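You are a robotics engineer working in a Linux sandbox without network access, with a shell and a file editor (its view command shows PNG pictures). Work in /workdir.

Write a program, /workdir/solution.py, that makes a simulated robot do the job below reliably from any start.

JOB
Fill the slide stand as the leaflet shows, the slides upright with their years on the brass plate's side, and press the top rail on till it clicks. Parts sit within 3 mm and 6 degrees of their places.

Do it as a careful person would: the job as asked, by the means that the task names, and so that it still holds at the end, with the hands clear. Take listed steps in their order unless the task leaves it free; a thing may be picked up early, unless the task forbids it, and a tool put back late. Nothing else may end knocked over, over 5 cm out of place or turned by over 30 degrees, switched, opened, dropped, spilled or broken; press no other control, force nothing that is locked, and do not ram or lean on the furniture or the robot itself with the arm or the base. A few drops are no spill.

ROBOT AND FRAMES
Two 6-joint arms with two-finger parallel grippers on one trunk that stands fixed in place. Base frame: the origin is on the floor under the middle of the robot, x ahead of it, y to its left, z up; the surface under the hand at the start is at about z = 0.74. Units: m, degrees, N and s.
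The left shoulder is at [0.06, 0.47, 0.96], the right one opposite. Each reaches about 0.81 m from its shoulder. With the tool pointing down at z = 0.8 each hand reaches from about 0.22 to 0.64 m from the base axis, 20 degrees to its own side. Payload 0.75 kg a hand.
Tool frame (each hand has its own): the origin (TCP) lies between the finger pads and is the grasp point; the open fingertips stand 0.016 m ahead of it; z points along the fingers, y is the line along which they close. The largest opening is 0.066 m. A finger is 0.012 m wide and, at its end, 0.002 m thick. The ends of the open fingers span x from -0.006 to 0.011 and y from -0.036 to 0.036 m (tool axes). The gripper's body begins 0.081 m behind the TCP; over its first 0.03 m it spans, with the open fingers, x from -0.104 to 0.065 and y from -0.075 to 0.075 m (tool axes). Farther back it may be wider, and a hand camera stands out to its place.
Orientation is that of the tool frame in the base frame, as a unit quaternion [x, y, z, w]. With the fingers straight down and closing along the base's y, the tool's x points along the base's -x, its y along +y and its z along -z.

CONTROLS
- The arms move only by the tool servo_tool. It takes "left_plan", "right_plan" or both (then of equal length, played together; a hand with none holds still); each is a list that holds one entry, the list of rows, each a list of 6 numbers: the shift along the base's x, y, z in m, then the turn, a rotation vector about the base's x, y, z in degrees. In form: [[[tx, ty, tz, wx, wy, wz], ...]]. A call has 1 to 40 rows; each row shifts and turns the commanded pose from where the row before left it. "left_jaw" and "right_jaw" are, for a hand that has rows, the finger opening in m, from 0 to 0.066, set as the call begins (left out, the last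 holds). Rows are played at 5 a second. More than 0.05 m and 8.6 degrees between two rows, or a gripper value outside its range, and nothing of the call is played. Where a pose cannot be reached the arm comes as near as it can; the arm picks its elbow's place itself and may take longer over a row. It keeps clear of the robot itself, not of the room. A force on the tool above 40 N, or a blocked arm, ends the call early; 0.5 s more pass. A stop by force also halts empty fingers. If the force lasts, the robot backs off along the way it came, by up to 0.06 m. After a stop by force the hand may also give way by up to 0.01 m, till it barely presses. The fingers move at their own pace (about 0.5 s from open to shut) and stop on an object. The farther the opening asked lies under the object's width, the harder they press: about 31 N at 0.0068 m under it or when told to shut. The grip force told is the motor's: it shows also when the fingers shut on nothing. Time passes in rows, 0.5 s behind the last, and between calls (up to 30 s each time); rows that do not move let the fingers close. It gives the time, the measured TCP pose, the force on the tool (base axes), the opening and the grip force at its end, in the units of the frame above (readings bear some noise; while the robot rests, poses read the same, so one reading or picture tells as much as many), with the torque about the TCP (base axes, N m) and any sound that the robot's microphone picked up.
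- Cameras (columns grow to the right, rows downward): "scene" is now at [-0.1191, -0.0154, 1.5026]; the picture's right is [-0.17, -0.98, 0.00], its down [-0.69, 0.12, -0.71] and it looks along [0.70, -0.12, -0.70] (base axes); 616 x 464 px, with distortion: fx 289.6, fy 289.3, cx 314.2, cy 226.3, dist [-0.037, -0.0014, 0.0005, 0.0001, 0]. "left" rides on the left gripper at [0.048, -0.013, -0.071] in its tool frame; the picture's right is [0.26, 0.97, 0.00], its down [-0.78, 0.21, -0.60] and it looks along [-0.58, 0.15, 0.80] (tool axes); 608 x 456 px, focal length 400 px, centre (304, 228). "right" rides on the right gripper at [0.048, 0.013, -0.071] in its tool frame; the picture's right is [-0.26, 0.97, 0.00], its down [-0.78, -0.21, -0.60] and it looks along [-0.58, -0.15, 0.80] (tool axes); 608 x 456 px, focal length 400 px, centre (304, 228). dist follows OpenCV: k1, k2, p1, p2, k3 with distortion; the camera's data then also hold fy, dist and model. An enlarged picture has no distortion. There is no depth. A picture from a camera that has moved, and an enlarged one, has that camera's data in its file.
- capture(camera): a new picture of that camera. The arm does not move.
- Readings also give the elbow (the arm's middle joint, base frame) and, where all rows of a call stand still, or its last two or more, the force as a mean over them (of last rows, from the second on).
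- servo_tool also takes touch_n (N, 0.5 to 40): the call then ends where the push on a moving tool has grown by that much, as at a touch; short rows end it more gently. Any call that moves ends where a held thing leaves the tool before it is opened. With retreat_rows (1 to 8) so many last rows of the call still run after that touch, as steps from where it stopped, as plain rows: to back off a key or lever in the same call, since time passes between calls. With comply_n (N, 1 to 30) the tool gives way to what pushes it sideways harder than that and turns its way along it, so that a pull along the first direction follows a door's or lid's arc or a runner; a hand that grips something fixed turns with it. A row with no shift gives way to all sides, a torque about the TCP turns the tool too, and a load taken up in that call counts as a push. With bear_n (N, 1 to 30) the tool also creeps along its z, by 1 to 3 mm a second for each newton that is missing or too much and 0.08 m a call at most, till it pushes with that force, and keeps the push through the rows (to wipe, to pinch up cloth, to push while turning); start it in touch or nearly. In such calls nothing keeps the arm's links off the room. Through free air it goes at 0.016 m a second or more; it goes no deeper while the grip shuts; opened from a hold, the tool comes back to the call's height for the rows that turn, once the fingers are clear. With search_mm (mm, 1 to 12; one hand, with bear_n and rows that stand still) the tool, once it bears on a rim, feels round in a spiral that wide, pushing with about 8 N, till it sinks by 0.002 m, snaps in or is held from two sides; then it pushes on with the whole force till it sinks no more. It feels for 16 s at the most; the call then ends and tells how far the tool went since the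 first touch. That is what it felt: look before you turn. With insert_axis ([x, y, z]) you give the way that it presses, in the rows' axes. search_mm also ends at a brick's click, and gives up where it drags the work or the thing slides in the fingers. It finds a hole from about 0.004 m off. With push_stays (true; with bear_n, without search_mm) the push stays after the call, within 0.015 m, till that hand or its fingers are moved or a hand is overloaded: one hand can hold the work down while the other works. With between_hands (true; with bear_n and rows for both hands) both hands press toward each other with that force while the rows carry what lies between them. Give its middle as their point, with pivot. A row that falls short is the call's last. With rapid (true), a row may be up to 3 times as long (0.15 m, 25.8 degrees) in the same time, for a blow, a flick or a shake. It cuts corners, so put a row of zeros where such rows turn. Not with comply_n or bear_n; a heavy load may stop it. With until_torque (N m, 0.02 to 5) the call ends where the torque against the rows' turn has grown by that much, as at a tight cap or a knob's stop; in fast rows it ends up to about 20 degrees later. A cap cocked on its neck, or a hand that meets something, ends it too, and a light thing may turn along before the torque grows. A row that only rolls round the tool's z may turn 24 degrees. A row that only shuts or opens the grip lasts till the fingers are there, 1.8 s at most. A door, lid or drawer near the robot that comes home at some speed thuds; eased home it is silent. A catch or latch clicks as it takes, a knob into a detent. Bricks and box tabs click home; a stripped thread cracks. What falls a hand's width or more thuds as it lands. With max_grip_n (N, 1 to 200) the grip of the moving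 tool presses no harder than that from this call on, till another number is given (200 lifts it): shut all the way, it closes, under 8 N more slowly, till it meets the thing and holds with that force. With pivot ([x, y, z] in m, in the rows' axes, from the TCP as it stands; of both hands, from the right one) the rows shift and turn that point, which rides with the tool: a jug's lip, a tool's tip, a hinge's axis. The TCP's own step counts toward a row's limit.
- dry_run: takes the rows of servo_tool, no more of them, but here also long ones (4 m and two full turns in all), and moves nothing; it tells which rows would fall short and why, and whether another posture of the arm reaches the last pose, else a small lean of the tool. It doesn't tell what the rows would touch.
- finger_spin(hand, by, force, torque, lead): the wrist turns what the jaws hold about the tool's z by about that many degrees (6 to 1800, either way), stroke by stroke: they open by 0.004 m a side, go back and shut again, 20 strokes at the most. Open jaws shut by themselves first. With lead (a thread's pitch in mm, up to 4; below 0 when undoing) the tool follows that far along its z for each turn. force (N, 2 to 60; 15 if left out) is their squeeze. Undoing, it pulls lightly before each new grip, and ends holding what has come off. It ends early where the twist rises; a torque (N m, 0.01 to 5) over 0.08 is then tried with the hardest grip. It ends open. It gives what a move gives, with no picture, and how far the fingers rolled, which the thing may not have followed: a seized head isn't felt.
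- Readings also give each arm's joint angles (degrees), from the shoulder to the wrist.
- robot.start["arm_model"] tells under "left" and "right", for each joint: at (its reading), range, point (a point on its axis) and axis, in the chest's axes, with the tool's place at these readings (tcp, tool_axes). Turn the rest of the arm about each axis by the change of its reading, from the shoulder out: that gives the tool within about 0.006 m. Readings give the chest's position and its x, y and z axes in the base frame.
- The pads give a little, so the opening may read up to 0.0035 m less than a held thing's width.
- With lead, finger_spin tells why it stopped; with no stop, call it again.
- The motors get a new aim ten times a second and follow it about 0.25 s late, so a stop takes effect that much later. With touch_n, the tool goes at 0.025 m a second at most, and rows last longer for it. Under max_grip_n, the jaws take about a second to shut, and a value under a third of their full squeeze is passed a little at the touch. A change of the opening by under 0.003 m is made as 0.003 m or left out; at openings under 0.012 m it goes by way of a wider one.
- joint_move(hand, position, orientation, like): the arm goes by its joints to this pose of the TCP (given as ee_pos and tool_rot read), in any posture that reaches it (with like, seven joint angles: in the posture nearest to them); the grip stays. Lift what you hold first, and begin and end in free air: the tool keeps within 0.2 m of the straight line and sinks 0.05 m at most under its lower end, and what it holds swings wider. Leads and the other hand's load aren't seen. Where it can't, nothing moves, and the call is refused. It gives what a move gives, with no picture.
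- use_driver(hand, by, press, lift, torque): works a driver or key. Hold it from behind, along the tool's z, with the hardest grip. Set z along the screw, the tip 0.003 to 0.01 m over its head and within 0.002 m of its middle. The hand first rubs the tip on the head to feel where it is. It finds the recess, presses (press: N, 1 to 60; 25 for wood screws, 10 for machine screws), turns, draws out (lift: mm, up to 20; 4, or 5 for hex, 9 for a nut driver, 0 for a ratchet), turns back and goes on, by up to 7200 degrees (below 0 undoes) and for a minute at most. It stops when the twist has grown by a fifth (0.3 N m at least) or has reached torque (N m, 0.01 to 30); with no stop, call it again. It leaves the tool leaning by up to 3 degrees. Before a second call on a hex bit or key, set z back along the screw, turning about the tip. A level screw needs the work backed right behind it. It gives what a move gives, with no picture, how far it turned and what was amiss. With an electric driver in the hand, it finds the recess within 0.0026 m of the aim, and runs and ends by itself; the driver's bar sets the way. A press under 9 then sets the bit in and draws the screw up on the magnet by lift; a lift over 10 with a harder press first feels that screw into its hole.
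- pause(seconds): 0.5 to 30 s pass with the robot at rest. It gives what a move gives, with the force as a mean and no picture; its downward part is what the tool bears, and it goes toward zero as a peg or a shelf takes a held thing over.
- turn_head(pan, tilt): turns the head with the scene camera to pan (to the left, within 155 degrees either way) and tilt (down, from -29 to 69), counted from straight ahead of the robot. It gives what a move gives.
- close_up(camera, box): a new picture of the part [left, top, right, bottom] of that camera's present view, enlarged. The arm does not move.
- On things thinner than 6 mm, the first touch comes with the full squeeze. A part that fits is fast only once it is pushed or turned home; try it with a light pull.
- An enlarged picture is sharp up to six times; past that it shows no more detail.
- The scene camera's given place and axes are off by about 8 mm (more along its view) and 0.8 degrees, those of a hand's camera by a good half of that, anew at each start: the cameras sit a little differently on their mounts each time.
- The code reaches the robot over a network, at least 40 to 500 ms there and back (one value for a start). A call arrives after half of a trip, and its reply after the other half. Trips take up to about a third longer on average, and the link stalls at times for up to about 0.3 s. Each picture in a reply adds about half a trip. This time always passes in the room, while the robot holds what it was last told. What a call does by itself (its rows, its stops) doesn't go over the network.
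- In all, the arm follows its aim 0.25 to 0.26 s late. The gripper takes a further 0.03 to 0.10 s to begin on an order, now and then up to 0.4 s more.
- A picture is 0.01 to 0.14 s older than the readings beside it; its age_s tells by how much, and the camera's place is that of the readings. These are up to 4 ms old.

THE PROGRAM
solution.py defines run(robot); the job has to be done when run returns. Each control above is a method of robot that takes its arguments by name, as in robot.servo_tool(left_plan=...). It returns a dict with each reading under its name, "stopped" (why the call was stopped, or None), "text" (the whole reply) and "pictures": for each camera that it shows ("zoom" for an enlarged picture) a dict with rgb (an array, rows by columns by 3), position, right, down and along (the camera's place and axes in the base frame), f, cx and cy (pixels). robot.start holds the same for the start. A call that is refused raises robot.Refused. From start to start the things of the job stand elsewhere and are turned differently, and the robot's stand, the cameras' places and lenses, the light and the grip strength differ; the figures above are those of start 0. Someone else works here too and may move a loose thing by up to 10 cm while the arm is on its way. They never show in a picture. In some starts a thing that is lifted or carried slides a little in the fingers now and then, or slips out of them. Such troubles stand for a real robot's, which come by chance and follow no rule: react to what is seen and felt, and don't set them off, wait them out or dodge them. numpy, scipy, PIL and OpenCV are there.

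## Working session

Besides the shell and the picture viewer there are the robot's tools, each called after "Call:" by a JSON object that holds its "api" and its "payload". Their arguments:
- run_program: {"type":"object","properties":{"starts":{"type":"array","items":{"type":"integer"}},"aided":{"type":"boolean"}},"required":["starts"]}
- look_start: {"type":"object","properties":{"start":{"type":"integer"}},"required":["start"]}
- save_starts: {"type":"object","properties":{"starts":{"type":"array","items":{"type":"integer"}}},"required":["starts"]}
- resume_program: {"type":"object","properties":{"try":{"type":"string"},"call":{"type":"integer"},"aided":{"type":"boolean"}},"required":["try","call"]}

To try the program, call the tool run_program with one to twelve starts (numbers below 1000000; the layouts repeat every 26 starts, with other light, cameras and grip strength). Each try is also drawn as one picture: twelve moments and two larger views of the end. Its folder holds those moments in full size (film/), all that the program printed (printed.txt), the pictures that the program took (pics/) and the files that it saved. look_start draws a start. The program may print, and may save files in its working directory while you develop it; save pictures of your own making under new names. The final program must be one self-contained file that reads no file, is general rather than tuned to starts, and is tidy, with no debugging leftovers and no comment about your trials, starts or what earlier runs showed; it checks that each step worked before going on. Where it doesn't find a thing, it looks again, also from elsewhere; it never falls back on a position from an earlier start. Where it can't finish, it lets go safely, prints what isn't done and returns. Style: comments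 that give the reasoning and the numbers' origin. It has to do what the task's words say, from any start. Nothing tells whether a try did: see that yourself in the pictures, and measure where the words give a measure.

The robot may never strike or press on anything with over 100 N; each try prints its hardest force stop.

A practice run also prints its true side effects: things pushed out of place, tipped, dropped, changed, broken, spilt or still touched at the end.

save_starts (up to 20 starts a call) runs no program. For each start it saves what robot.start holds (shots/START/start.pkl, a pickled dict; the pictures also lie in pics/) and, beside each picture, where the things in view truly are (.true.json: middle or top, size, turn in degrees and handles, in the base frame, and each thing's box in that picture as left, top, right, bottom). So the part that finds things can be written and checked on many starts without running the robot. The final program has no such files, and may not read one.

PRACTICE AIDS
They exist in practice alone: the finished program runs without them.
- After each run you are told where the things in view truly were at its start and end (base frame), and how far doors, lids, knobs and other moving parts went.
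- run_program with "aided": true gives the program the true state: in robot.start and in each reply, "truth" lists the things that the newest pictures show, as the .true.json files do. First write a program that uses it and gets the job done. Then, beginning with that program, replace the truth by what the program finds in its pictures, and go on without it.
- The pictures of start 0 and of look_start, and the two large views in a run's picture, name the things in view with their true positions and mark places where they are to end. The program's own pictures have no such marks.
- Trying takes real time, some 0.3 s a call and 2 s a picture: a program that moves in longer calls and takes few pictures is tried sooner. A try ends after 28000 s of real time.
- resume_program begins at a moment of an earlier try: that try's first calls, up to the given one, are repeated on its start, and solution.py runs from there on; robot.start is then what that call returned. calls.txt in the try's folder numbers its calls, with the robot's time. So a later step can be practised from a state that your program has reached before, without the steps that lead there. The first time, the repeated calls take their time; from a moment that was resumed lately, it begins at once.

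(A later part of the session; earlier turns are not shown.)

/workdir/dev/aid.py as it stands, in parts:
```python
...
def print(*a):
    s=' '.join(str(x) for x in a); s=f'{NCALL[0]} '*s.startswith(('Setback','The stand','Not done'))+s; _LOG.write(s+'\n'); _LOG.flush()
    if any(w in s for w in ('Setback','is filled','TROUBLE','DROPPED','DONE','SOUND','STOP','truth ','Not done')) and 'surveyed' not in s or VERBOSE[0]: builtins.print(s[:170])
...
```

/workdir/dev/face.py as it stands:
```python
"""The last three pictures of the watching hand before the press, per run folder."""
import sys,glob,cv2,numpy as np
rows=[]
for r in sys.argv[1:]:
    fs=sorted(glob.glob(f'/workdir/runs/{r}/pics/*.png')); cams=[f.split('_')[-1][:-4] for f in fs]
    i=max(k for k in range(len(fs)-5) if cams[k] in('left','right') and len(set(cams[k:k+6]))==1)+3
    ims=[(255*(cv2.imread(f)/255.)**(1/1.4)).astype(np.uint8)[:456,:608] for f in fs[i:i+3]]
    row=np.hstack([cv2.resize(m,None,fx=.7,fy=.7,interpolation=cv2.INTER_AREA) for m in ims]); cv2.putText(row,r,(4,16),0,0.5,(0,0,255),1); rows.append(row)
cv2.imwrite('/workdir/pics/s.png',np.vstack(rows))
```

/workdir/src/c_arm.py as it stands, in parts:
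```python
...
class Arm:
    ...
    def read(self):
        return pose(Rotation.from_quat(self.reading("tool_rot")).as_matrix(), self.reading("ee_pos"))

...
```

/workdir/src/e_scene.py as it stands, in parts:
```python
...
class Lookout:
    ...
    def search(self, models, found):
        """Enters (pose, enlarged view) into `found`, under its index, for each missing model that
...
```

Call:
{"api": "run_program", "payload": {"starts": [216,224,140,142,145,146,107,125,155,164,114,119], "aided": true}}

```text
start 216: the program ran to its end; ended at 543 s after 269 calls; force stops 0; side effects: none; picture: runs/041_start216/film.png
truly, at the start (base frame, m): slide stand middle [0.575, 0.033, 0.806], turned 87.0 degrees; red framed slide middle [0.476, -0.296, 0.773], turned -112.0 degrees; yellow framed slide middle [0.569, 0.28, 0.773], turned -84.0 degrees; blue framed slide middle [0.496, 0.311, 0.773], turned -84.0 degrees; green framed slide middle [0.555, -0.287, 0.773], turned -112.0 degrees; white framed slide middle [0.505, -0.226, 0.773], turned -112.0 degrees; purple framed slide middle [0.503, 0.235, 0.773], turned -84.0 degrees; top rail middle [0.363, -0.028, 0.749], turned -51.0 degrees; slide holder middle [0.534, 0.277, 0.749], turned -84.0 degrees; slide holder middle [0.523, -0.274, 0.749], turned -112.0 degrees
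truly, at the end (base frame, m): slide stand middle [0.556, 0.024, 0.806], turned 78.0 degrees; red framed slide middle [0.543, -0.033, 0.787], turned 78.0 degrees; yellow framed slide middle [0.555, 0.025, 0.787], turned 78.0 degrees; blue framed slide middle [0.568, 0.081, 0.787], turned 78.0 degrees; green framed slide middle [0.543, -0.033, 0.837], turned 78.0 degrees; white framed slide middle [0.555, 0.024, 0.837], turned 78.0 degrees; purple framed slide middle [0.568, 0.081, 0.837], turned 78.0 degrees; top rail middle [0.556, 0.024, 0.875], turned 78.0 degrees; slide holder middle [0.533, 0.276, 0.749], turned -84.0 degrees; slide holder middle [0.523, -0.274, 0.749], turned -112.0 degrees
   SOUND 249 heard: snap
269 The stand is filled and the rail has clicked on.
DONE calls 269 cpu 74

start 224: the program ran to its end; ended at 508 s after 245 calls; force stops 0; side effects: none; picture: runs/041_start224/film.png
truly, at the start (base frame, m): slide stand middle [0.359, 0.105, 0.806], turned 105.0 degrees; red framed slide middle [0.488, -0.325, 0.773], turned -76.0 degrees; yellow framed slide middle [0.643, 0.159, 0.773], turned -115.0 degrees; blue framed slide middle [0.595, 0.223, 0.773], turned -115.0 degrees; green framed slide middle [0.546, -0.271, 0.773], turned -76.0 degrees; white framed slide middle [0.469, -0.251, 0.773], turned -76.0 degrees; purple framed slide middle [0.563, 0.154, 0.773], turned -115.0 degrees; top rail middle [0.552, -0.09, 0.749], turned 17.0 degrees; slide holder middle [0.512, -0.279, 0.749], turned -76.0 degrees; slide holder middle [0.611, 0.174, 0.749], turned -115.0 degrees
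truly, at the end (base frame, m): slide stand middle [0.351, 0.102, 0.806], turned 102.0 degrees; red framed slide middle [0.363, 0.043, 0.787], turned 102.0 degrees; yellow framed slide middle [0.35, 0.101, 0.787], turned 102.0 degrees; blue framed slide middle [0.338, 0.159, 0.787], turned 102.0 degrees; green framed slide middle [0.363, 0.044, 0.837], turned 102.0 degrees; white framed slide middle [0.35, 0.102, 0.837], turned 102.0 degrees; purple framed slide middle [0.338, 0.159, 0.837], turned 102.0 degrees; top rail middle [0.351, 0.102, 0.875], turned 102.0 degrees; slide holder middle [0.511, -0.28, 0.749], turned -76.0 degrees
   SOUND 91 heard: thud
   SOUND 109 heard: thud
   SOUND 224 heard: snap
245 The stand is filled and the rail has clicked on.
DONE calls 245 cpu 92

start 140: the program ran to its end; ended at 532 s after 246 calls; force stops 0; side effects: none; picture: runs/041_start140/film.png
truly, at the start (base frame, m): slide stand middle [0.381, -0.19, 0.806], turned 83.0 degrees; red framed slide middle [0.484, -0.312, 0.773], turned -90.0 degrees; yellow framed slide middle [0.557, 0.28, 0.773], turned -53.0 degrees; blue framed slide middle [0.478, 0.268, 0.773], turned -53.0 degrees; green framed slide middle [0.554, -0.274, 0.773], turned -90.0 degrees; white framed slide middle [0.484, -0.236, 0.773], turned -90.0 degrees; purple framed slide middle [0.524, 0.207, 0.773], turned -53.0 degrees; top rail middle [0.63, -0.221, 0.749], turned -75.0 degrees; slide holder middle [0.519, -0.274, 0.749], turned -90.0 degrees; slide holder middle [0.529, 0.259, 0.749], turned -53.0 degrees
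truly, at the end (base frame, m): slide stand middle [0.37, -0.185, 0.806], turned 83.0 degrees; red framed slide middle [0.363, -0.243, 0.787], turned 83.0 degrees; yellow framed slide middle [0.37, -0.185, 0.787], turned 82.0 degrees; blue framed slide middle [0.377, -0.127, 0.787], turned 82.0 degrees; green framed slide middle [0.363, -0.243, 0.837], turned 83.0 degrees; white framed slide middle [0.37, -0.185, 0.837], turned 82.0 degrees; purple framed slide middle [0.377, -0.126, 0.837], turned 83.0 degrees; top rail middle [0.37, -0.185, 0.875], turned -97.0 degrees; slide holder middle [0.518, -0.274, 0.749], turned -90.0 degrees; slide holder middle [0.529, 0.259, 0.749], turned -53.0 degrees
   SOUND 226 heard: snap
246 The stand is filled and the rail has clicked on.
DONE calls 246 cpu 110

start 142: the program ran to its end; ended at 379 s after 208 calls; force stops 0; side effects: none; picture: runs/041_start142/film.png
truly, at the start (base frame, m): slide stand middle [0.379, 0.036, 0.806], turned 85.0 degrees; red framed slide middle [0.584, -0.28, 0.773], turned -71.0 degrees; yellow framed slide middle [0.597, 0.213, 0.773], turned -120.0 degrees; blue framed slide middle [0.556, 0.281, 0.773], turned -120.0 degrees; green framed slide middle [0.638, -0.221, 0.773], turned -71.0 degrees; white framed slide middle [0.56, -0.208, 0.773], turned -71.0 degrees; purple framed slide middle [0.518, 0.215, 0.773], turned -120.0 degrees; top rail middle [0.553, -0.026, 0.749], turned 75.0 degrees; slide holder middle [0.567, 0.23, 0.749], turned -120.0 degrees; slide holder middle [0.605, -0.232, 0.749], turned -71.0 degrees
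truly, at the end (base frame, m): slide stand middle [0.381, 0.026, 0.806], turned 75.0 degrees; red framed slide middle [0.366, -0.031, 0.787], turned 75.0 degrees; yellow framed slide middle [0.382, 0.026, 0.787], turned 75.0 degrees; blue framed slide middle [0.396, 0.083, 0.787], turned 75.0 degrees; green framed slide middle [0.366, -0.03, 0.837], turned 75.0 degrees; white framed slide middle [0.381, 0.026, 0.837], turned 75.0 degrees; purple framed slide middle [0.396, 0.083, 0.837], turned 75.0 degrees; top rail middle [0.381, 0.026, 0.875], turned 75.0 degrees
   SOUND 188 heard: snap
208 The stand is filled and the rail has clicked on.
DONE calls 208 cpu 45

start 145: the program ran to its end; ended at 426 s after 234 calls; force stops 0; side effects: none; picture: runs/041_start145/film.png
truly, at the start (base frame, m): slide stand middle [0.529, -0.017, 0.806], turned 32.0 degrees; red framed slide middle [0.55, -0.347, 0.773], turned -85.0 degrees; yellow framed slide middle [0.54, 0.22, 0.773], turned -120.0 degrees; blue framed slide middle [0.499, 0.288, 0.773], turned -120.0 degrees; green framed slide middle [0.617, -0.303, 0.773], turned -85.0 degrees; white framed slide middle [0.544, -0.271, 0.773], turned -85.0 degrees; purple framed slide middle [0.46, 0.222, 0.773], turned -120.0 degrees; top rail middle [0.44, -0.251, 0.749], turned -67.0 degrees; slide holder middle [0.51, 0.238, 0.749], turned -120.0 degrees
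truly, at the end (base frame, m): slide stand middle [0.519, -0.014, 0.806], turned 33.0 degrees; red framed slide middle [0.469, -0.046, 0.787], turned 32.0 degrees; yellow framed slide middle [0.519, -0.014, 0.787], turned 33.0 degrees; blue framed slide middle [0.568, 0.017, 0.787], turned 32.0 degrees; green framed slide middle [0.469, -0.046, 0.837], turned 33.0 degrees; white framed slide middle [0.518, -0.014, 0.837], turned 33.0 degrees; purple framed slide middle [0.569, 0.018, 0.837], turned 32.0 degrees; top rail middle [0.519, -0.014, 0.875], turned -147.0 degrees; slide holder middle [0.509, 0.238, 0.749], turned -120.0 degrees; slide holder middle [0.581, -0.306, 0.749], turned -85.0 degrees
   SOUND 64 heard: thud
   SOUND 102 heard: thud
   SOUND 214 heard: snap
234 The stand is filled and the rail has clicked on.
DONE calls 234 cpu 60

start 146: the program ran to its end; ended at 472 s after 250 calls; force stops 0; side effects: none; picture: runs/041_start146/film.png
truly, at the start (base frame, m): slide stand middle [0.359, 0.105, 0.806], turned 105.0 degrees; red framed slide middle [0.488, -0.325, 0.773], turned -76.0 degrees; yellow framed slide middle [0.643, 0.159, 0.773], turned -115.0 degrees; blue framed slide middle [0.595, 0.223, 0.773], turned -115.0 degrees; green framed slide middle [0.546, -0.271, 0.773], turned -76.0 degrees; white framed slide middle [0.469, -0.251, 0.773], turned -76.0 degrees; purple framed slide middle [0.563, 0.154, 0.773], turned -115.0 degrees; top rail middle [0.552, -0.09, 0.749], turned 17.0 degrees; slide holder middle [0.512, -0.279, 0.749], turned -76.0 degrees; folded yellow t-shirt middle [0.433, 1.052, 0.791], turned -90.0 degrees; folded white t-shirt middle [0.44, 1.052, 0.771], turned -89.0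 degrees; folded red t-shirt middle [0.427, 1.057, 0.75], turned -91.0 degrees; slide holder middle [0.611, 0.174, 0.749], turned -115.0 degrees
truly, at the end (base frame, m): slide stand middle [0.353, 0.106, 0.806], turned 107.0 degrees; red framed slide middle [0.371, 0.049, 0.787], turned 107.0 degrees; yellow framed slide middle [0.354, 0.106, 0.787], turned 107.0 degrees; blue framed slide middle [0.337, 0.162, 0.787], turned 107.0 degrees; green framed slide middle [0.371, 0.05, 0.837], turned 107.0 degrees; white framed slide middle [0.353, 0.106, 0.837], turned 107.0 degrees; purple framed slide middle [0.336, 0.162, 0.837], turned 107.0 degrees; top rail middle [0.353, 0.106, 0.875], turned 107.0 degrees; slide holder middle [0.512, -0.28, 0.749], turned -76.0 degrees
15 Setback: the rail is not where it was.
   SOUND 230 heard: snap
250 The stand is filled and the rail has clicked on.
DONE calls 250 cpu 102

start 107: the program ran to its end; ended at 450 s after 258 calls; force stops 0; side effects: none; picture: runs/041_start107/film.png
truly, at the start (base frame, m): slide stand middle [0.356, -0.142, 0.806], turned 109.0 degrees; red framed slide middle [0.565, -0.216, 0.773], turned -98.0 degrees; yellow framed slide middle [0.556, 0.316, 0.773], turned -71.0 degrees; blue framed slide middle [0.477, 0.329, 0.773], turned -71.0 degrees; green framed slide middle [0.64, -0.188, 0.773], turned -98.0 degrees; white framed slide middle [0.576, -0.141, 0.773], turned -98.0 degrees; purple framed slide middle [0.502, 0.257, 0.773], turned -71.0 degrees; top rail middle [0.374, 0.203, 0.749], turned -97.0 degrees; slide holder middle [0.605, -0.183, 0.749], turned -98.0 degrees
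truly, at the end (base frame, m): slide stand middle [0.348, -0.141, 0.806], turned 116.0 degrees; red framed slide middle [0.373, -0.193, 0.787], turned 116.0 degrees; yellow framed slide middle [0.348, -0.141, 0.787], turned 116.0 degrees; blue framed slide middle [0.322, -0.087, 0.787], turned 115.0 degrees; green framed slide middle [0.373, -0.194, 0.837], turned 116.0 degrees; white framed slide middle [0.348, -0.141, 0.837], turned 116.0 degrees; purple framed slide middle [0.322, -0.087, 0.837], turned 116.0 degrees; top rail middle [0.348, -0.141, 0.875], turned 115.0 degrees; slide holder middle [0.523, 0.305, 0.749], turned -71.0 degrees
   SOUND 44 heard: thud
   SOUND 238 heard: snap
258 The stand is filled and the rail has clicked on.
DONE calls 258 cpu 70

start 125: the program ran to its end; ended at 470 s after 251 calls; force stops 0; side effects: none; picture: runs/041_start125/film.png
truly, at the start (base frame, m): slide stand middle [0.401, -0.015, 0.806], turned -7.0 degrees; red framed slide middle [0.514, -0.287, 0.773], turned -125.0 degrees; yellow framed slide middle [0.546, 0.248, 0.773], turned -63.0 degrees; blue framed slide middle [0.466, 0.251, 0.773], turned -63.0 degrees; green framed slide middle [0.593, -0.296, 0.773], turned -125.0 degrees; white framed slide middle [0.557, -0.225, 0.773], turned -125.0 degrees; purple framed slide middle [0.5, 0.183, 0.773], turned -63.0 degrees; top rail middle [0.601, 0.012, 0.749], turned 106.0 degrees; slide holder middle [0.514, 0.232, 0.749], turned -63.0 degrees; slide holder middle [0.564, -0.276, 0.749], turned -125.0 degrees
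truly, at the end (base frame, m): slide stand middle [0.397, -0.009, 0.806], turned -3.0 degrees; top rail middle [0.397, -0.009, 0.875], turned 177.0 degrees; slide holder middle [0.514, 0.232, 0.749], turned -63.0 degrees
   SOUND 231 heard: snap
251 The stand is filled and the rail has clicked on.
DONE calls 251 cpu 107

start 155: the program ran to its end; ended at 450 s after 241 calls; force stops 0; side effects: none; picture: runs/041_start155/film.png
truly, at the start (base frame, m): slide stand middle [0.42, -0.088, 0.806], turned -175.0 degrees; red framed slide middle [0.473, -0.273, 0.773], turned -111.0 degrees; yellow framed slide middle [0.479, 0.222, 0.773], turned -110.0 degrees; blue framed slide middle [0.426, 0.282, 0.773], turned -110.0 degrees; green framed slide middle [0.552, -0.262, 0.773], turned -111.0 degrees; white framed slide middle [0.501, -0.202, 0.773], turned -111.0 degrees; purple framed slide middle [0.4, 0.21, 0.773], turned -110.0 degrees; top rail middle [0.406, 0.04, 0.749], turned -157.0 degrees; slide holder middle [0.52, -0.25, 0.749], turned -111.0 degrees; slide holder middle [0.446, 0.234, 0.749], turned -110.0 degrees
truly, at the end (base frame, m): slide stand middle [0.409, -0.076, 0.806], turned -176.0 degrees; red framed slide middle [0.469, -0.072, 0.787], turned -176.0 degrees; yellow framed slide middle [0.409, -0.076, 0.787], turned -176.0 degrees; blue framed slide middle [0.35, -0.08, 0.787], turned -176.0 degrees; white framed slide middle [0.409, -0.076, 0.837], turned -176.0 degrees; top rail middle [0.409, -0.076, 0.875], turned -175.0 degrees; slide holder middle [0.446, 0.234, 0.749], turned -109.0 degrees; slide holder middle [0.519, -0.25, 0.749], turned -111.0 degrees
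   SOUND 77 heard: thud
   SOUND 97 heard: thud
   SOUND 221 heard: snap
241 The stand is filled and the rail has clicked on.
DONE calls 241 cpu 81

start 164: the program ran to its end; ended at 589 s after 327 calls; force stops 0; side effects: none; picture: runs/041_start164/film.png
truly, at the start (base frame, m): slide stand middle [0.575, 0.033, 0.806], turned 87.0 degrees; red framed slide middle [0.476, -0.296, 0.773], turned -112.0 degrees; yellow framed slide middle [0.569, 0.28, 0.773], turned -84.0 degrees; blue framed slide middle [0.496, 0.311, 0.773], turned -84.0 degrees; green framed slide middle [0.555, -0.287, 0.773], turned -112.0 degrees; white framed slide middle [0.505, -0.226, 0.773], turned -112.0 degrees; purple framed slide middle [0.503, 0.235, 0.773], turned -84.0 degrees; top rail middle [0.363, -0.028, 0.749], turned -51.0 degrees; slide holder middle [0.534, 0.277, 0.749], turned -84.0 degrees; slide holder middle [0.523, -0.274, 0.749], turned -112.0 degrees
truly, at the end (base frame, m): slide stand middle [0.545, -0.042, 0.806], turned 90.0 degrees; red framed slide middle [0.544, -0.101, 0.787], turned 90.0 degrees; yellow framed slide middle [0.544, -0.042, 0.787], turned 90.0 degrees; blue framed slide middle [0.545, 0.018, 0.787], turned 90.0 degrees; green framed slide middle [0.544, -0.1, 0.837], turned 90.0 degrees; white framed slide middle [0.545, -0.041, 0.837], turned 90.0 degrees; purple framed slide middle [0.545, 0.017, 0.837], turned 90.0 degrees; top rail middle [0.545, -0.042, 0.875], turned 90.0 degrees; slide holder middle [0.523, -0.274, 0.749], turned -112.0 degrees; slide holder middle [0.535, 0.277, 0.749], turned -84.0 degrees
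39 Setback: the stand is not where it was.
   SOUND 124 heard: thud
   SOUND 151 heard: thud
   SOUND 258 heard: snap
327 The stand is filled and the rail has clicked on.
DONE calls 327 cpu 107

start 114: the program ran to its end; ended at 555 s after 265 calls; force stops 0; side effects: none; picture: runs/041_start114/film.png
truly, at the start (base frame, m): slide stand middle [0.381, -0.19, 0.806], turned 83.0 degrees; red framed slide middle [0.484, -0.312, 0.773], turned -90.0 degrees; yellow framed slide middle [0.557, 0.28, 0.773], turned -53.0 degrees; blue framed slide middle [0.478, 0.268, 0.773], turned -53.0 degrees; green framed slide middle [0.554, -0.274, 0.773], turned -90.0 degrees; white framed slide middle [0.484, -0.236, 0.773], turned -90.0 degrees; purple framed slide middle [0.524, 0.208, 0.773], turned -53.0 degrees; top rail middle [0.63, -0.221, 0.749], turned -75.0 degrees; slide holder middle [0.519, -0.274, 0.749], turned -90.0 degrees; slide holder middle [0.529, 0.259, 0.749], turned -53.0 degrees
truly, at the end (base frame, m): slide stand middle [0.369, -0.182, 0.806], turned 86.0 degrees; red framed slide middle [0.366, -0.241, 0.787], turned 87.0 degrees; yellow framed slide middle [0.369, -0.183, 0.787], turned 86.0 degrees; blue framed slide middle [0.373, -0.123, 0.787], turned 87.0 degrees; green framed slide middle [0.365, -0.242, 0.837], turned 86.0 degrees; white framed slide middle [0.37, -0.182, 0.837], turned 86.0 degrees; purple framed slide middle [0.373, -0.123, 0.837], turned 86.0 degrees; top rail middle [0.369, -0.182, 0.875], turned -94.0 degrees; slide holder middle [0.518, -0.274, 0.749], turned -90.0 degrees; slide holder middle [0.529, 0.259, 0.749], turned -53.0 degrees
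   SOUND 59 heard: thud
   SOUND 81 heard: thud
   SOUND 100 heard: thud
   SOUND 230 heard: snap
265 The stand is filled and the rail has clicked on.
DONE calls 265 cpu 125

start 119: the program ran to its end; ended at 445 s after 233 calls; force stops 0; side effects: none; picture: runs/041_start119/film.png
truly, at the start (base frame, m): slide stand middle [0.529, -0.017, 0.806], turned 32.0 degrees; red framed slide middle [0.55, -0.347, 0.773], turned -85.0 degrees; yellow framed slide middle [0.54, 0.22, 0.773], turned -120.0 degrees; blue framed slide middle [0.499, 0.288, 0.773], turned -120.0 degrees; green framed slide middle [0.617, -0.303, 0.773], turned -85.0 degrees; white framed slide middle [0.544, -0.271, 0.773], turned -85.0 degrees; purple framed slide middle [0.46, 0.222, 0.773], turned -120.0 degrees; top rail middle [0.44, -0.251, 0.749], turned -67.0 degrees; slide holder middle [0.51, 0.238, 0.749], turned -120.0 degrees; slide holder middle [0.582, -0.306, 0.749], turned -85.0 degrees
truly, at the end (base frame, m): slide stand middle [0.529, -0.011, 0.806], turned 28.0 degrees; red framed slide middle [0.476, -0.039, 0.787], turned 28.0 degrees; yellow framed slide middle [0.529, -0.011, 0.787], turned 28.0 degrees; blue framed slide middle [0.58, 0.016, 0.787], turned 28.0 degrees; green framed slide middle [0.476, -0.039, 0.837], turned 28.0 degrees; white framed slide middle [0.529, -0.011, 0.837], turned 29.0 degrees; purple framed slide middle [0.581, 0.017, 0.837], turned 28.0 degrees; top rail middle [0.529, -0.011, 0.875], turned -152.0 degrees; slide holder middle [0.51, 0.237, 0.749], turned -120.0 degrees
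   SOUND 86 heard: thud
   SOUND 104 heard: thud
   SOUND 212 heard: snap
233 The stand is filled and the rail has clicked on.
DONE calls 233 cpu 56
```

```bash
cd /workdir/runs; python3 - <<'E'
import glob,re
seen=set()
for f in sorted(glob.glob('*/log.txt')):
    L=open(f).read().split('\n'); last=None
    for i,l in enumerate(L):
        m=re.search(r'surveyed (.*)\| truth (.*)',l)
        if 'not where it was' in l and 'Setback' in l:
            nxt=next((x for x in L[i:] if 'surveyed' in x),None)
            if last and nxt:
                k=f.split('/')[0].split('_')[1]
                if k in seen: continue
                seen.add(k)
                print(f.split('/')[0],l[:50],'|',last.split('surveyed')[1].split('|')[0].replace('holder','h')[:130],'\n      ->',nxt.split('surveyed')[1].split('|')[0].replace('holder','h')[:130])
        if 'surveyed' in l: last=l
E
```

```text
022_start109 40 Setback: the stand is not where it was. |  stand [ 0.557 -0.014] 46 h [ 0.522 -0.272] -104 h [0.59  0.242] -58 rail [0.386 0.261] -47  
      ->  stand [0.516 0.029] 41 h [ 0.522 -0.272] -104 h [0.59  0.242] -58 rail [0.386 0.261] 133 
022_start114 28 Setback: the stand is not where it was. |  stand [ 0.379 -0.186] 83 h [ 0.517 -0.27 ] -90 h [0.525 0.263] -53 rail [ 0.61  -0.222] 103  
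      ->  stand [ 0.375 -0.276] 82 h [ 0.517 -0.27 ] -90 h [0.525 0.263] -53 rail [ 0.61  -0.222] 103 
022_start116 223 Setback: the rail is not where it was. |  stand [0.307 0.012] 98 h [0.569 0.242] -119 h [ 0.611 -0.222] -71 rail [ 0.54  -0.017] -106  
      ->  stand [0.307 0.012] 98 h [0.569 0.242] -119 h [ 0.611 -0.222] -71 rail [0.466 0.028] -105 
023_start125 183 Setback: the rail is not where it was. |  stand [0.343 0.082] -19 h [0.477 0.239] -63 h [ 0.534 -0.274] -125 rail [0.58  0.004] 106  
      ->  stand [0.343 0.082] -19 h [0.477 0.239] -63 h [ 0.533 -0.274] -125 rail [0.618 0.05 ] 107 
023_start126 301 Setback: the rail is not where it was. |  stand [ 0.405 -0.116] -146 h [0.581 0.229] -84 h [ 0.599 -0.364] -106 rail [ 0.508 -0.147] -84  
      ->  stand [ 0.405 -0.116] -146 h [0.581 0.229] -84 h [ 0.599 -0.364] -106 rail [0.384 0.047] -115 
023_start127 231 Setback: the rail is not where it was. |  stand [ 0.346 -0.062] -175 h [0.441 0.228] -125 h [ 0.501 -0.319] -66 rail [ 0.675 -0.235] 87  
      ->  stand [ 0.346 -0.062] -175 h [0.441 0.228] -125 h [ 0.501 -0.319] -66 rail [ 0.676 -0.236] 87 
026_start5 15 Setback: the rail is not where it was. |  stand [ 0.555 -0.02 ] 47 h [ 0.521 -0.279] -104 h [0.586 0.236] -58 rail [0.386 0.197] 103  
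      ->  stand [ 0.555 -0.02 ] 47 h [ 0.521 -0.279] -104 h [0.587 0.235] -58 rail [0.456 0.194] 110 
027_start14 15 Setback: the rail is not where it was. |  stand [ 0.6   -0.132] 34 h [0.472 0.085] -71 h [ 0.569 -0.367] -123 rail [ 0.388 -0.225] 95  
      ->  stand [ 0.6   -0.132] 34 h [0.471 0.085] -71 h [ 0.569 -0.367] -122 rail [ 0.426 -0.15 ] 91 
028_start13 62 Setback: the rail is not where it was. |  stand [0.48  0.015] -39 h [ 0.42  -0.243] -114 h [0.596 0.28 ] -93 rail [ 0.552 -0.398] 77  
      ->  stand [0.48  0.015] -39 h [ 0.42  -0.243] -114 h [0.596 0.28 ] -93 rail [ 0.552 -0.398] 77 
031_start12 30 Setback: the stand is not where it was. |  stand [ 0.365 -0.024] 94 h [0.576 0.232] -120 h [ 0.617 -0.231] -71 rail [ 0.563 -0.024] 76  
      ->  stand [ 0.365 -0.024] 94 h [0.576 0.232] -120 h [ 0.617 -0.231] -70 rail [ 0.563 -0.024] 76 
034_start140 146 Setback: the rail is not where it was. |  stand [ 0.314 -0.019] 88 h [ 0.513 -0.277] -90 h [0.526 0.257] -53 rail [ 0.624 -0.224] 105  
      ->  stand [ 0.315 -0.019] 87 h [ 0.513 -0.277] -91 h [0.526 0.257] -53 rail [ 0.644 -0.282] 105 
035_start158 15 Setback: the stand is not where it was. |  stand [0.432 0.109] -117 h [0.428 0.362] -121 h [ 0.462 -0.194] -102 rail [0.585 0.011] 105  
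      ->  stand [0.408 0.042] -117 h [0.428 0.362] -121 h [ 0.462 -0.194] -102 rail [0.585 0.011] 105 
041_start146 15 Setback: the rail is not where it was. |  stand [0.369 0.114] 105 h [ 0.527 -0.269] -75 h [0.621 0.187] -114 rail [ 0.565 -0.078] 17  
      ->  stand [0.369 0.114] 105 h [ 0.527 -0.269] -75 h [0.621 0.187] -114 rail [ 0.517 -0.151] 12 
041_start164 39 Setback: the stand is not where it was. |  stand [0.593 0.028] 87 h [ 0.536 -0.279] -113 h [0.553 0.273] -85 rail [ 0.35  -0.119] 160  
      ->  stand [ 0.577 -0.06 ] 86 h [ 0.536 -0.279] -113 h [0.553 0.273] -85 rail [ 0.35  -0.119] 160 
```

```bash
cd /workdir; python3 dev/face.py 041_start125 041_start155; python3 dev/margins.py 041; cd dev; python3 tidy.py; md5sum ../solution.py; cp ../solution.py solution_042.py
```

```text
plate 13 median -0.0 | -0.036@041_155:13 -0.018@041_140:11 -0.012@041_114:11 -0.01@041_114:27 -0.005@041_107:11 -0.002@041_145:11
locate stand 495 median 0.87 | 0.22@041_164:39 0.63@041_140:129 0.64@041_224:142 0.65@041_114:132 0.65@041_140:111 0.65@041_140:131
locate holder 144 median 0.86 | 0.71@041_125:86 0.71@041_140:47 0.73@041_119:93 0.73@041_125:88 0.73@041_140:45 0.73@041_146:41
held share 240 median 0.91 | 0.73@041_107:68 0.76@041_164:116 0.77@041_107:57 0.78@041_224:125 0.78@041_224:65 0.79@041_107:146
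held -|dz| 240 median -0.1 | -13.3@041_145:77 -5.4@041_107:82 -5.2@041_145:55 -4.7@041_216:78 -1@041_146:67 -0.9@041_125:112
held -|turn| 240 median -0.2 | -1.6@041_164:123 -1.5@041_107:150 -1.3@041_107:61 -1.2@041_107:68 -1.1@041_107:146 -0.8@041_119:54
-overs 72 median -1.0 | -4@041_216:182 -4@041_216:95 -3@041_107:68 -3@041_164:150 -3@041_224:171 -2@041_107:113
seated share 72 median 0.98 | 0.68@041_155:100 0.75@041_114:84 0.79@041_125:66 0.8@041_107:72 0.82@041_119:89 0.82@041_140:81
seated -|dz| 72 median -0.1 | -0.7@041_142:101 -0.5@041_119:128 -0.5@041_155:138 -0.4@041_114:121 -0.4@041_155:156 -0.4@041_164:173
locate rail 46 median 0.98 | 0@041_146:15 0.7@041_107:182 0.7@041_114:186 0.73@041_224:178 0.74@041_107:184 0.78@041_140:158
-|felt| 22 median -2.64 | -9.556@041_107:195 -6.18@041_164:23 -5.756@041_145:181 -5.746@041_107:168 -4.953@041_119:177 -4.708@041_114:195
rail share 37 median 0.83 | 0.66@041_140:220 0.7@041_114:224 0.71@041_224:209 0.71@041_224:218 0.72@041_146:224 0.73@041_140:212
-rail overs 12 median -1.0 | -2@041_107:233 -1@041_114:224 -1@041_119:205 -1@041_125:225 -1@041_140:220 -1@041_142:181
-press 73 median -13.0 | -22@041_119:212 -22@041_142:188 -22@041_164:258 -19@041_114:230 -19@041_119:211 -19@041_125:231
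[-0.04 -0.02 -0.01 -0.01 -0.01 -0.   -0.    0.    0.    0.01  0.01  0.01  0.2 ]
unused total in likely_places
1901 lines; over 120: []
0f57d3e1633b5caf5523ced05b668ec3  ../solution.py
```

View /workdir/pics/s.png

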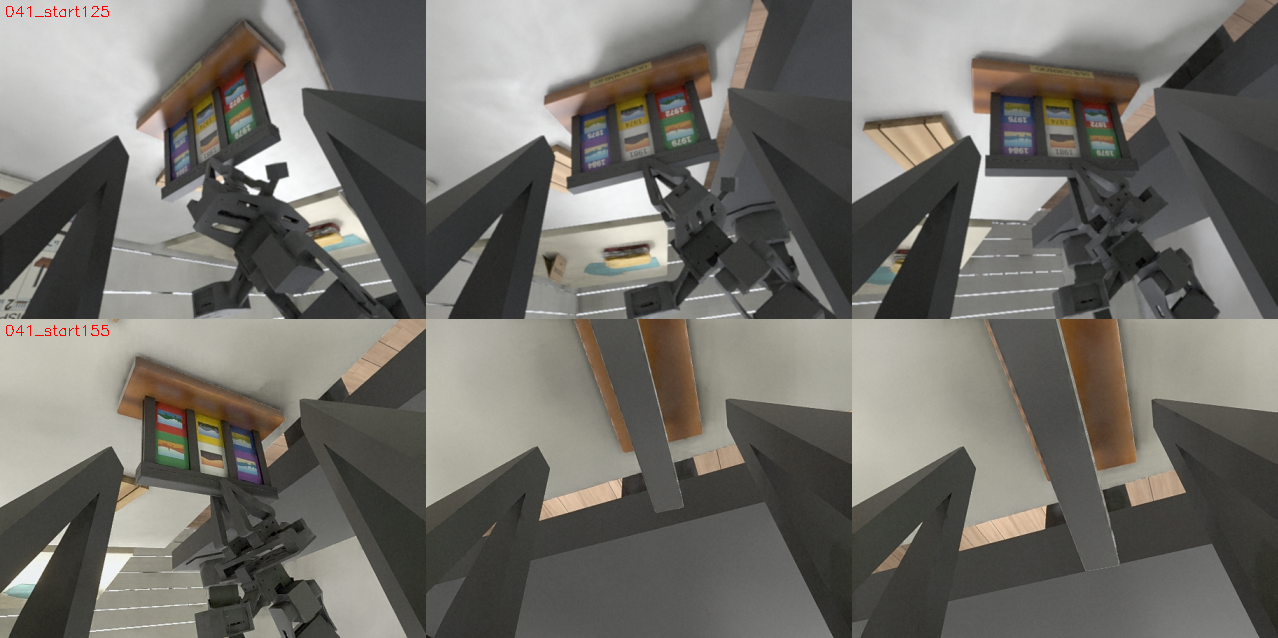

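Call:
{"api": "run_program", "payload": {"starts": [225,226,227,228,229,230,231,232,233,234,235,236]}}

```text
start 225: the program ran to its end; ended at 500 s after 266 calls; force stops 0; side effects: none; picture: runs/042_start225/film.png
truly, at the start (base frame, m): slide stand middle [0.579, -0.148, 0.806], turned -105.0 degrees; red framed slide middle [0.488, -0.426, 0.773], turned -105.0 degrees; yellow framed slide middle [0.421, 0.119, 0.773], turned -118.0 degrees; blue framed slide middle [0.377, 0.185, 0.773], turned -118.0 degrees; green framed slide middle [0.566, -0.407, 0.773], turned -105.0 degrees; white framed slide middle [0.508, -0.353, 0.773], turned -105.0 degrees; purple framed slide middle [0.342, 0.118, 0.773], turned -118.0 degrees; top rail middle [0.358, -0.239, 0.749], turned -5.0 degrees; slide holder middle [0.39, 0.135, 0.749], turned -118.0 degrees; slide holder middle [0.532, -0.398, 0.749], turned -105.0 degrees
truly, at the end (base frame, m): slide stand middle [0.56, -0.134, 0.806], turned -105.0 degrees; red framed slide middle [0.576, -0.078, 0.787], turned -105.0 degrees; yellow framed slide middle [0.56, -0.135, 0.787], turned -105.0 degrees; blue framed slide middle [0.544, -0.192, 0.787], turned -105.0 degrees; green framed slide middle [0.575, -0.078, 0.837], turned -105.0 degrees; white framed slide middle [0.56, -0.134, 0.837], turned -105.0 degrees; purple framed slide middle [0.545, -0.191, 0.837], turned -105.0 degrees; top rail middle [0.56, -0.134, 0.875], turned -105.0 degrees; slide holder middle [0.531, -0.398, 0.749], turned -105.0 degrees; slide holder middle [0.389, 0.136, 0.749], turned -117.0 degrees
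The stand is filled and the rail has clicked on.

start 226: the program ran to its end; ended at 578 s after 288 calls; force stops 1, the hardest at 40 N; side effects: none; picture: runs/042_start226/film.png
truly, at the start (base frame, m): slide stand middle [0.518, -0.074, 0.806], turned 57.0 degrees; red framed slide middle [0.469, -0.356, 0.773], turned -112.0 degrees; yellow framed slide middle [0.623, 0.18, 0.773], turned -110.0 degrees; blue framed slide middle [0.57, 0.239, 0.773], turned -110.0 degrees; green framed slide middle [0.548, -0.347, 0.773], turned -112.0 degrees; white framed slide middle [0.497, -0.286, 0.773], turned -112.0 degrees; purple framed slide middle [0.545, 0.168, 0.773], turned -110.0 degrees; top rail middle [0.364, -0.029, 0.749], turned 103.0 degrees; slide holder middle [0.516, -0.334, 0.749], turned -112.0 degrees
truly, at the end (base frame, m): slide stand middle [0.502, -0.061, 0.806], turned 62.0 degrees; red framed slide middle [0.474, -0.113, 0.787], turned 62.0 degrees; yellow framed slide middle [0.502, -0.06, 0.787], turned 62.0 degrees; blue framed slide middle [0.529, -0.008, 0.787], turned 62.0 degrees; green framed slide middle [0.474, -0.113, 0.837], turned 62.0 degrees; white framed slide middle [0.502, -0.061, 0.837], turned 62.0 degrees; purple framed slide middle [0.529, -0.008, 0.837], turned 62.0 degrees; top rail middle [0.502, -0.061, 0.875], turned -118.0 degrees; slide holder middle [0.515, -0.334, 0.749], turned -112.0 degrees
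Setback: the right arm was stopped: stopped in row 10 (right hand): the force on the tool passed its limit at 40 N (the readings are from after the stop); the commanded pose is now the measured one.
The stand is filled and the rail has clicked on.

start 227: the program ran to its end; ended at 478 s after 267 calls; force stops 0; side effects: none; picture: runs/042_start227/film.png
truly, at the start (base frame, m): slide stand middle [0.533, -0.106, 0.806], turned -79.0 degrees; red framed slide middle [0.394, -0.36, 0.773], turned -113.0 degrees; yellow framed slide middle [0.645, 0.189, 0.773], turned -69.0 degrees; blue framed slide middle [0.566, 0.199, 0.773], turned -69.0 degrees; green framed slide middle [0.473, -0.353, 0.773], turned -113.0 degrees; white framed slide middle [0.423, -0.291, 0.773], turned -113.0 degrees; purple framed slide middle [0.593, 0.128, 0.773], turned -69.0 degrees; top rail middle [0.385, -0.135, 0.749], turned 72.0 degrees; slide holder middle [0.441, -0.339, 0.749], turned -113.0 degrees
truly, at the end (base frame, m): slide stand middle [0.528, -0.105, 0.806], turned -81.0 degrees; red framed slide middle [0.519, -0.047, 0.787], turned -81.0 degrees; yellow framed slide middle [0.528, -0.105, 0.787], turned -81.0 degrees; blue framed slide middle [0.537, -0.163, 0.787], turned -81.0 degrees; green framed slide middle [0.519, -0.048, 0.837], turned -81.0 degrees; white framed slide middle [0.528, -0.106, 0.837], turned -81.0 degrees; purple framed slide middle [0.537, -0.164, 0.837], turned -81.0 degrees; top rail middle [0.528, -0.105, 0.875], turned 99.0 degrees; slide holder middle [0.44, -0.339, 0.749], turned -113.0 degrees
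The stand is filled and the rail has clicked on.

start 228: the program ran to its end; ended at 504 s after 277 calls; force stops 0; side effects: none; picture: runs/042_start228/film.png
truly, at the start (base frame, m): slide stand middle [0.539, -0.001, 0.806], turned -78.0 degrees; red framed slide middle [0.549, -0.31, 0.773], turned -89.0 degrees; yellow framed slide middle [0.575, 0.278, 0.773], turned -70.0 degrees; blue framed slide middle [0.497, 0.29, 0.773], turned -70.0 degrees; green framed slide middle [0.618, -0.27, 0.773], turned -89.0 degrees; white framed slide middle [0.547, -0.234, 0.773], turned -89.0 degrees; purple framed slide middle [0.522, 0.218, 0.773], turned -70.0 degrees; top rail middle [0.419, -0.142, 0.749], turned -102.0 degrees; slide holder middle [0.542, 0.266, 0.749], turned -70.0 degrees
truly, at the end (base frame, m): slide stand middle [0.512, 0.01, 0.806], turned -62.0 degrees; red framed slide middle [0.484, 0.062, 0.787], turned -62.0 degrees; yellow framed slide middle [0.512, 0.009, 0.787], turned -62.0 degrees; blue framed slide middle [0.54, -0.043, 0.787], turned -62.0 degrees; green framed slide middle [0.484, 0.062, 0.837], turned -62.0 degrees; white framed slide middle [0.511, 0.01, 0.837], turned -62.0 degrees; purple framed slide middle [0.539, -0.042, 0.837], turned -62.0 degrees; top rail middle [0.512, 0.01, 0.875], turned 118.0 degrees; slide holder middle [0.541, 0.266, 0.749], turned -70.0 degrees
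The stand is filled and the rail has clicked on.

start 229: the program ran to its end; ended at 508 s after 269 calls; force stops 0; side effects: none; picture: runs/042_start229/film.png
truly, at the start (base frame, m): slide stand middle [0.401, -0.015, 0.806], turned -7.0 degrees; red framed slide middle [0.514, -0.287, 0.773], turned -125.0 degrees; yellow framed slide middle [0.545, 0.248, 0.773], turned -63.0 degrees; blue framed slide middle [0.466, 0.251, 0.773], turned -63.0 degrees; green framed slide middle [0.593, -0.296, 0.773], turned -125.0 degrees; white framed slide middle [0.557, -0.225, 0.773], turned -125.0 degrees; purple framed slide middle [0.5, 0.183, 0.773], turned -63.0 degrees; top rail middle [0.601, 0.013, 0.749], turned 106.0 degrees; slide holder middle [0.514, 0.233, 0.749], turned -63.0 degrees
truly, at the end (base frame, m): slide stand middle [0.391, -0.007, 0.806], turned -5.0 degrees; top rail middle [0.391, -0.007, 0.875], turned -5.0 degrees
The stand is filled and the rail has clicked on.

start 230: the program ran to its end; ended at 492 s after 300 calls; force stops 0; side effects: none; picture: runs/042_start230/film.png
truly, at the start (base frame, m): slide stand middle [0.565, -0.107, 0.806], turned -61.0 degrees; red framed slide middle [0.539, -0.403, 0.773], turned -106.0 degrees; yellow framed slide middle [0.602, 0.221, 0.773], turned -85.0 degrees; blue framed slide middle [0.529, 0.253, 0.773], turned -85.0 degrees; green framed slide middle [0.616, -0.386, 0.773], turned -106.0 degrees; white framed slide middle [0.56, -0.33, 0.773], turned -106.0 degrees; purple framed slide middle [0.535, 0.177, 0.773], turned -85.0 degrees; top rail middle [0.36, -0.088, 0.749], turned 115.0 degrees; slide holder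 middle [0.567, 0.218, 0.749], turned -85.0 degrees
truly, at the end (base frame, m): slide stand middle [0.552, -0.114, 0.806], turned -62.0 degrees; red framed slide middle [0.525, -0.062, 0.787], turned -62.0 degrees; yellow framed slide middle [0.552, -0.113, 0.787], turned -63.0 degrees; blue framed slide middle [0.58, -0.166, 0.787], turned -62.0 degrees; green framed slide middle [0.525, -0.061, 0.837], turned -62.0 degrees; white framed slide middle [0.552, -0.114, 0.837], turned -62.0 degrees; purple framed slide middle [0.579, -0.166, 0.837], turned -63.0 degrees; top rail middle [0.552, -0.114, 0.875], turned 117.0 degrees; slide holder middle [0.582, -0.376, 0.749], turned -107.0 degrees
The stand is filled and the rail has clicked on.

start 231: the program ran to its end; ended at 494 s after 283 calls; force stops 0; side effects: none; picture: runs/042_start231/film.png
truly, at the start (base frame, m): slide stand middle [0.427, -0.034, 0.806], turned -74.0 degrees; red framed slide middle [0.488, -0.377, 0.773], turned -67.0 degrees; yellow framed slide middle [0.482, 0.198, 0.773], turned -126.0 degrees; blue framed slide middle [0.448, 0.27, 0.773], turned -126.0 degrees; green framed slide middle [0.538, -0.314, 0.773], turned -67.0 degrees; white framed slide middle [0.459, -0.306, 0.773], turned -67.0 degrees; purple framed slide middle [0.403, 0.208, 0.773], turned -126.0 degrees; top rail middle [0.673, -0.304, 0.749], turned 85.0 degrees; slide holder middle [0.454, 0.218, 0.749], turned -126.0 degrees; slide holder middle [0.506, -0.328, 0.749], turned -67.0 degrees
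truly, at the end (base frame, m): slide stand middle [0.433, -0.043, 0.806], turned -77.0 degrees; red framed slide middle [0.421, 0.014, 0.787], turned -78.0 degrees; yellow framed slide middle [0.434, -0.043, 0.787], turned -77.0 degrees; blue framed slide middle [0.446, -0.101, 0.787], turned -77.0 degrees; green framed slide middle [0.421, 0.015, 0.837], turned -77.0 degrees; white framed slide middle [0.434, -0.043, 0.837], turned -77.0 degrees; purple framed slide middle [0.446, -0.1, 0.837], turned -77.0 degrees; top rail middle [0.433, -0.043, 0.875], turned 103.0 degrees; slide holder middle [0.505, -0.328, 0.749], turned -67.0 degrees; slide holder middle [0.452, 0.22, 0.749], turned -126.0 degrees
The stand is filled and the rail has clicked on.

start 232: the program ran to its end; ended at 520 s after 262 calls; force stops 0; side effects: none; picture: runs/042_start232/film.png
truly, at the start (base frame, m): slide stand middle [0.491, 0.012, 0.806], turned -73.0 degrees; red framed slide middle [0.582, -0.295, 0.773], turned -95.0 degrees; yellow framed slide middle [0.614, 0.265, 0.773], turned -100.0 degrees; blue framed slide middle [0.552, 0.315, 0.773], turned -100.0 degrees; green framed slide middle [0.655, -0.262, 0.773], turned -95.0 degrees; white framed slide middle [0.588, -0.219, 0.773], turned -95.0 degrees; purple framed slide middle [0.538, 0.24, 0.773], turned -100.0 degrees; top rail middle [0.292, -0.002, 0.749], turned 81.0 degrees; slide holder middle [0.58, 0.272, 0.749], turned -100.0 degrees; slide holder middle [0.62, -0.259, 0.749], turned -95.0 degrees
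truly, at the end (base frame, m): slide stand middle [0.496, 0.024, 0.806], turned -70.0 degrees; red framed slide middle [0.477, 0.078, 0.787], turned -70.0 degrees; yellow framed slide middle [0.496, 0.024, 0.787], turned -70.0 degrees; blue framed slide middle [0.516, -0.033, 0.787], turned -70.0 degrees; green framed slide middle [0.476, 0.079, 0.837], turned -70.0 degrees; white framed slide middle [0.496, 0.024, 0.837], turned -70.0 degrees; purple framed slide middle [0.516, -0.032, 0.837], turned -70.0 degrees; top rail middle [0.496, 0.024, 0.875], turned 110.0 degrees
The stand is filled and the rail has clicked on.

start 233: the program ran to its end; ended at 444 s after 253 calls; force stops 0; side effects: none; picture: runs/042_start233/film.png
truly, at the start (base frame, m): slide stand middle [0.42, -0.088, 0.806], turned -175.0 degrees; red framed slide middle [0.473, -0.273, 0.773], turned -111.0 degrees; yellow framed slide middle [0.479, 0.222, 0.773], turned -110.0 degrees; blue framed slide middle [0.426, 0.282, 0.773], turned -110.0 degrees; green framed slide middle [0.552, -0.262, 0.773], turned -111.0 degrees; white framed slide middle [0.501, -0.202, 0.773], turned -111.0 degrees; purple framed slide middle [0.4, 0.21, 0.773], turned -110.0 degrees; top rail middle [0.406, 0.04, 0.749], turned -157.0 degrees; slide holder middle [0.446, 0.234, 0.749], turned -110.0 degrees; slide holder middle [0.52, -0.25, 0.749], turned -111.0 degrees
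truly, at the end (base frame, m): slide stand middle [0.405, -0.074, 0.806], turned -176.0 degrees; top rail middle [0.405, -0.074, 0.875], turned -176.0 degrees; slide holder middle [0.446, 0.234, 0.749], turned -109.0 degrees; slide holder middle [0.52, -0.25, 0.749], turned -111.0 degrees
Setback: the rail is not where it was.
The stand is filled and the rail has clicked on.

start 234: the program ran to its end; ended at 728 s after 348 calls; force stops 0; side effects: none; picture: runs/042_start234/film.png
truly, at the start (base frame, m): slide stand middle [0.588, -0.123, 0.806], turned -40.0 degrees; red framed slide middle [0.524, -0.38, 0.773], turned -111.0 degrees; yellow framed slide middle [0.466, 0.135, 0.773], turned -123.0 degrees; blue framed slide middle [0.428, 0.205, 0.773], turned -123.0 degrees; green framed slide middle [0.603, -0.37, 0.773], turned -111.0 degrees; white framed slide middle [0.552, -0.309, 0.773], turned -111.0 degrees; purple framed slide middle [0.387, 0.141, 0.773], turned -123.0 degrees; top rail middle [0.351, -0.113, 0.749], turned 37.0 degrees; slide holder middle [0.437, 0.154, 0.749], turned -123.0 degrees
truly, at the end (base frame, m): slide stand middle [0.578, -0.13, 0.806], turned -44.0 degrees; red framed slide middle [0.536, -0.088, 0.787], turned -44.0 degrees; yellow framed slide middle [0.579, -0.13, 0.787], turned -44.0 degrees; blue framed slide middle [0.62, -0.17, 0.787], turned -44.0 degrees; green framed slide middle [0.535, -0.088, 0.837], turned -44.0 degrees; white framed slide middle [0.578, -0.129, 0.837], turned -44.0 degrees; purple framed slide middle [0.621, -0.171, 0.837], turned -44.0 degrees; top rail middle [0.578, -0.13, 0.875], turned 136.0 degrees; slide holder middle [0.57, -0.357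, 0.749], turned -111.0 degrees
Setback: the rail slipped out of the fingers.
The stand is filled and the rail has clicked on.

start 235: the program ran to its end; ended at 470 s after 246 calls; force stops 0; side effects: none; picture: runs/042_start235/film.png
truly, at the start (base frame, m): slide stand middle [0.542, -0.006, 0.806], turned 40.0 degrees; red framed slide middle [0.503, -0.353, 0.773], turned -102.0 degrees; yellow framed slide middle [0.557, 0.221, 0.773], turned -118.0 degrees; blue framed slide middle [0.513, 0.288, 0.773], turned -118.0 degrees; green framed slide middle [0.579, -0.33, 0.773], turned -102.0 degrees; white framed slide middle [0.518, -0.278, 0.773], turned -102.0 degrees; purple framed slide middle [0.477, 0.221, 0.773], turned -118.0 degrees; top rail middle [0.357, 0.14, 0.749], turned -105.0 degrees; slide holder middle [0.545, -0.323, 0.749], turned -102.0 degrees; slide holder middle [0.526, 0.238, 0.749], turned -118.0 degrees
truly, at the end (base frame, m): slide stand middle [0.568, 0.043, 0.806], turned 38.0 degrees; red framed slide middle [0.521, 0.007, 0.787], turned 38.0 degrees; yellow framed slide middle [0.568, 0.044, 0.787], turned 38.0 degrees; blue framed slide middle [0.615, 0.08, 0.787], turned 38.0 degrees; green framed slide middle [0.521, 0.007, 0.837], turned 38.0 degrees; white framed slide middle [0.567, 0.043, 0.837], turned 38.0 degrees; purple framed slide middle [0.614, 0.08, 0.837], turned 38.0 degrees; top rail middle [0.568, 0.043, 0.875], turned -142.0 degrees; slide holder middle [0.544, -0.323, 0.749], turned -102.0 degrees; slide holder middle [0.524, 0.239, 0.749], turned -118.0 degrees
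Setback: the grip on the stand failed.
The stand is filled and the rail has clicked on.

start 236: the program ran to its end; ended at 428 s after 263 calls; force stops 0; side effects: none; picture: runs/042_start236/film.png
truly, at the start (base frame, m): slide stand middle [0.428, 0.104, 0.806], turned -118.0 degrees; red framed slide middle [0.413, -0.228, 0.773], turned -102.0 degrees; yellow framed slide middle [0.456, 0.337, 0.773], turned -122.0 degrees; blue framed slide middle [0.416, 0.407, 0.773], turned -122.0 degrees; green framed slide middle [0.49, -0.206, 0.773], turned -102.0 degrees; white framed slide middle [0.43, -0.154, 0.773], turned -102.0 degrees; purple framed slide middle [0.376, 0.342, 0.773], turned -122.0 degrees; top rail middle [0.58, 0.005, 0.749], turned -76.0 degrees; slide holder middle [0.426, 0.356, 0.749], turned -122.0 degrees; slide holder middle [0.456, -0.199, 0.749], turned -102.0 degrees
truly, at the end (base frame, m): slide stand middle [0.425, 0.11, 0.806], turned -111.0 degrees; red framed slide middle [0.446, 0.165, 0.787], turned -111.0 degrees; yellow framed slide middle [0.425, 0.111, 0.787], turned -111.0 degrees; blue framed slide middle [0.403, 0.055, 0.787], turned -111.0 degrees; green framed slide middle [0.446, 0.166, 0.837], turned -111.0 degrees; white framed slide middle [0.425, 0.11, 0.837], turned -111.0 degrees; purple framed slide middle [0.403, 0.055, 0.837], turned -111.0 degrees; top rail middle [0.425, 0.11, 0.875], turned -111.0 degrees; slide holder middle [0.425, 0.356, 0.749], turned -122.0 degrees; slide holder middle [0.457, -0.199, 0.749], turned -102.0 degrees
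Setback: the rail is not where it was.
The stand is filled and the rail has clicked on.
```

```bash
cd /workdir; python3 dev/face.py 042_start229 042_start233; ls runs/042_start235; sed -n 1,45p runs/042_start235/calls.txt | cut -c1-200
```

```text
calls.txt
film
film.png
pics
printed.txt
solution.py
1 2.8 s servo_tool
2 6.1 s servo_tool
3 6.2 s capture
4 6.8 s capture
5 8.4 s turn_head
6 8.5 s capture
7 8.8 s close_up
8 9.1 s close_up
9 10.0 s close_up
10 10.6 s close_up
11 12.8 s close_up
12 20.1 s servo_tool
13 20.2 s capture
14 22.8 s servo_tool
15 23.8 s servo_tool
16 24.0 s capture
17 26.5 s servo_tool
18 27.5 s servo_tool
19 28.7 s servo_tool
20 30.0 s servo_tool
21 31.2 s servo_tool
22 32.4 s servo_tool
23 33.7 s servo_tool
24 34.9 s servo_tool
25 36.1 s servo_tool
26 37.6 s servo_tool
27 39.0 s servo_tool
28 41.8 s servo_tool
29 42.9 s servo_tool
30 44.3 s servo_tool
31 45.9 s servo_tool
32 50.2 s servo_tool
33 50.3 s close_up
34 50.7 s close_up
35 51.6 s close_up
36 52.4 s close_up
37 53.9 s close_up
38 59.4 s servo_tool
39 59.6 s capture
40 62.4 s servo_tool
41 62.5 s capture
42 65.7 s servo_tool
43 67.2 s servo_tool
44 69.4 s servo_tool
45 71.3 s servo_tool
```

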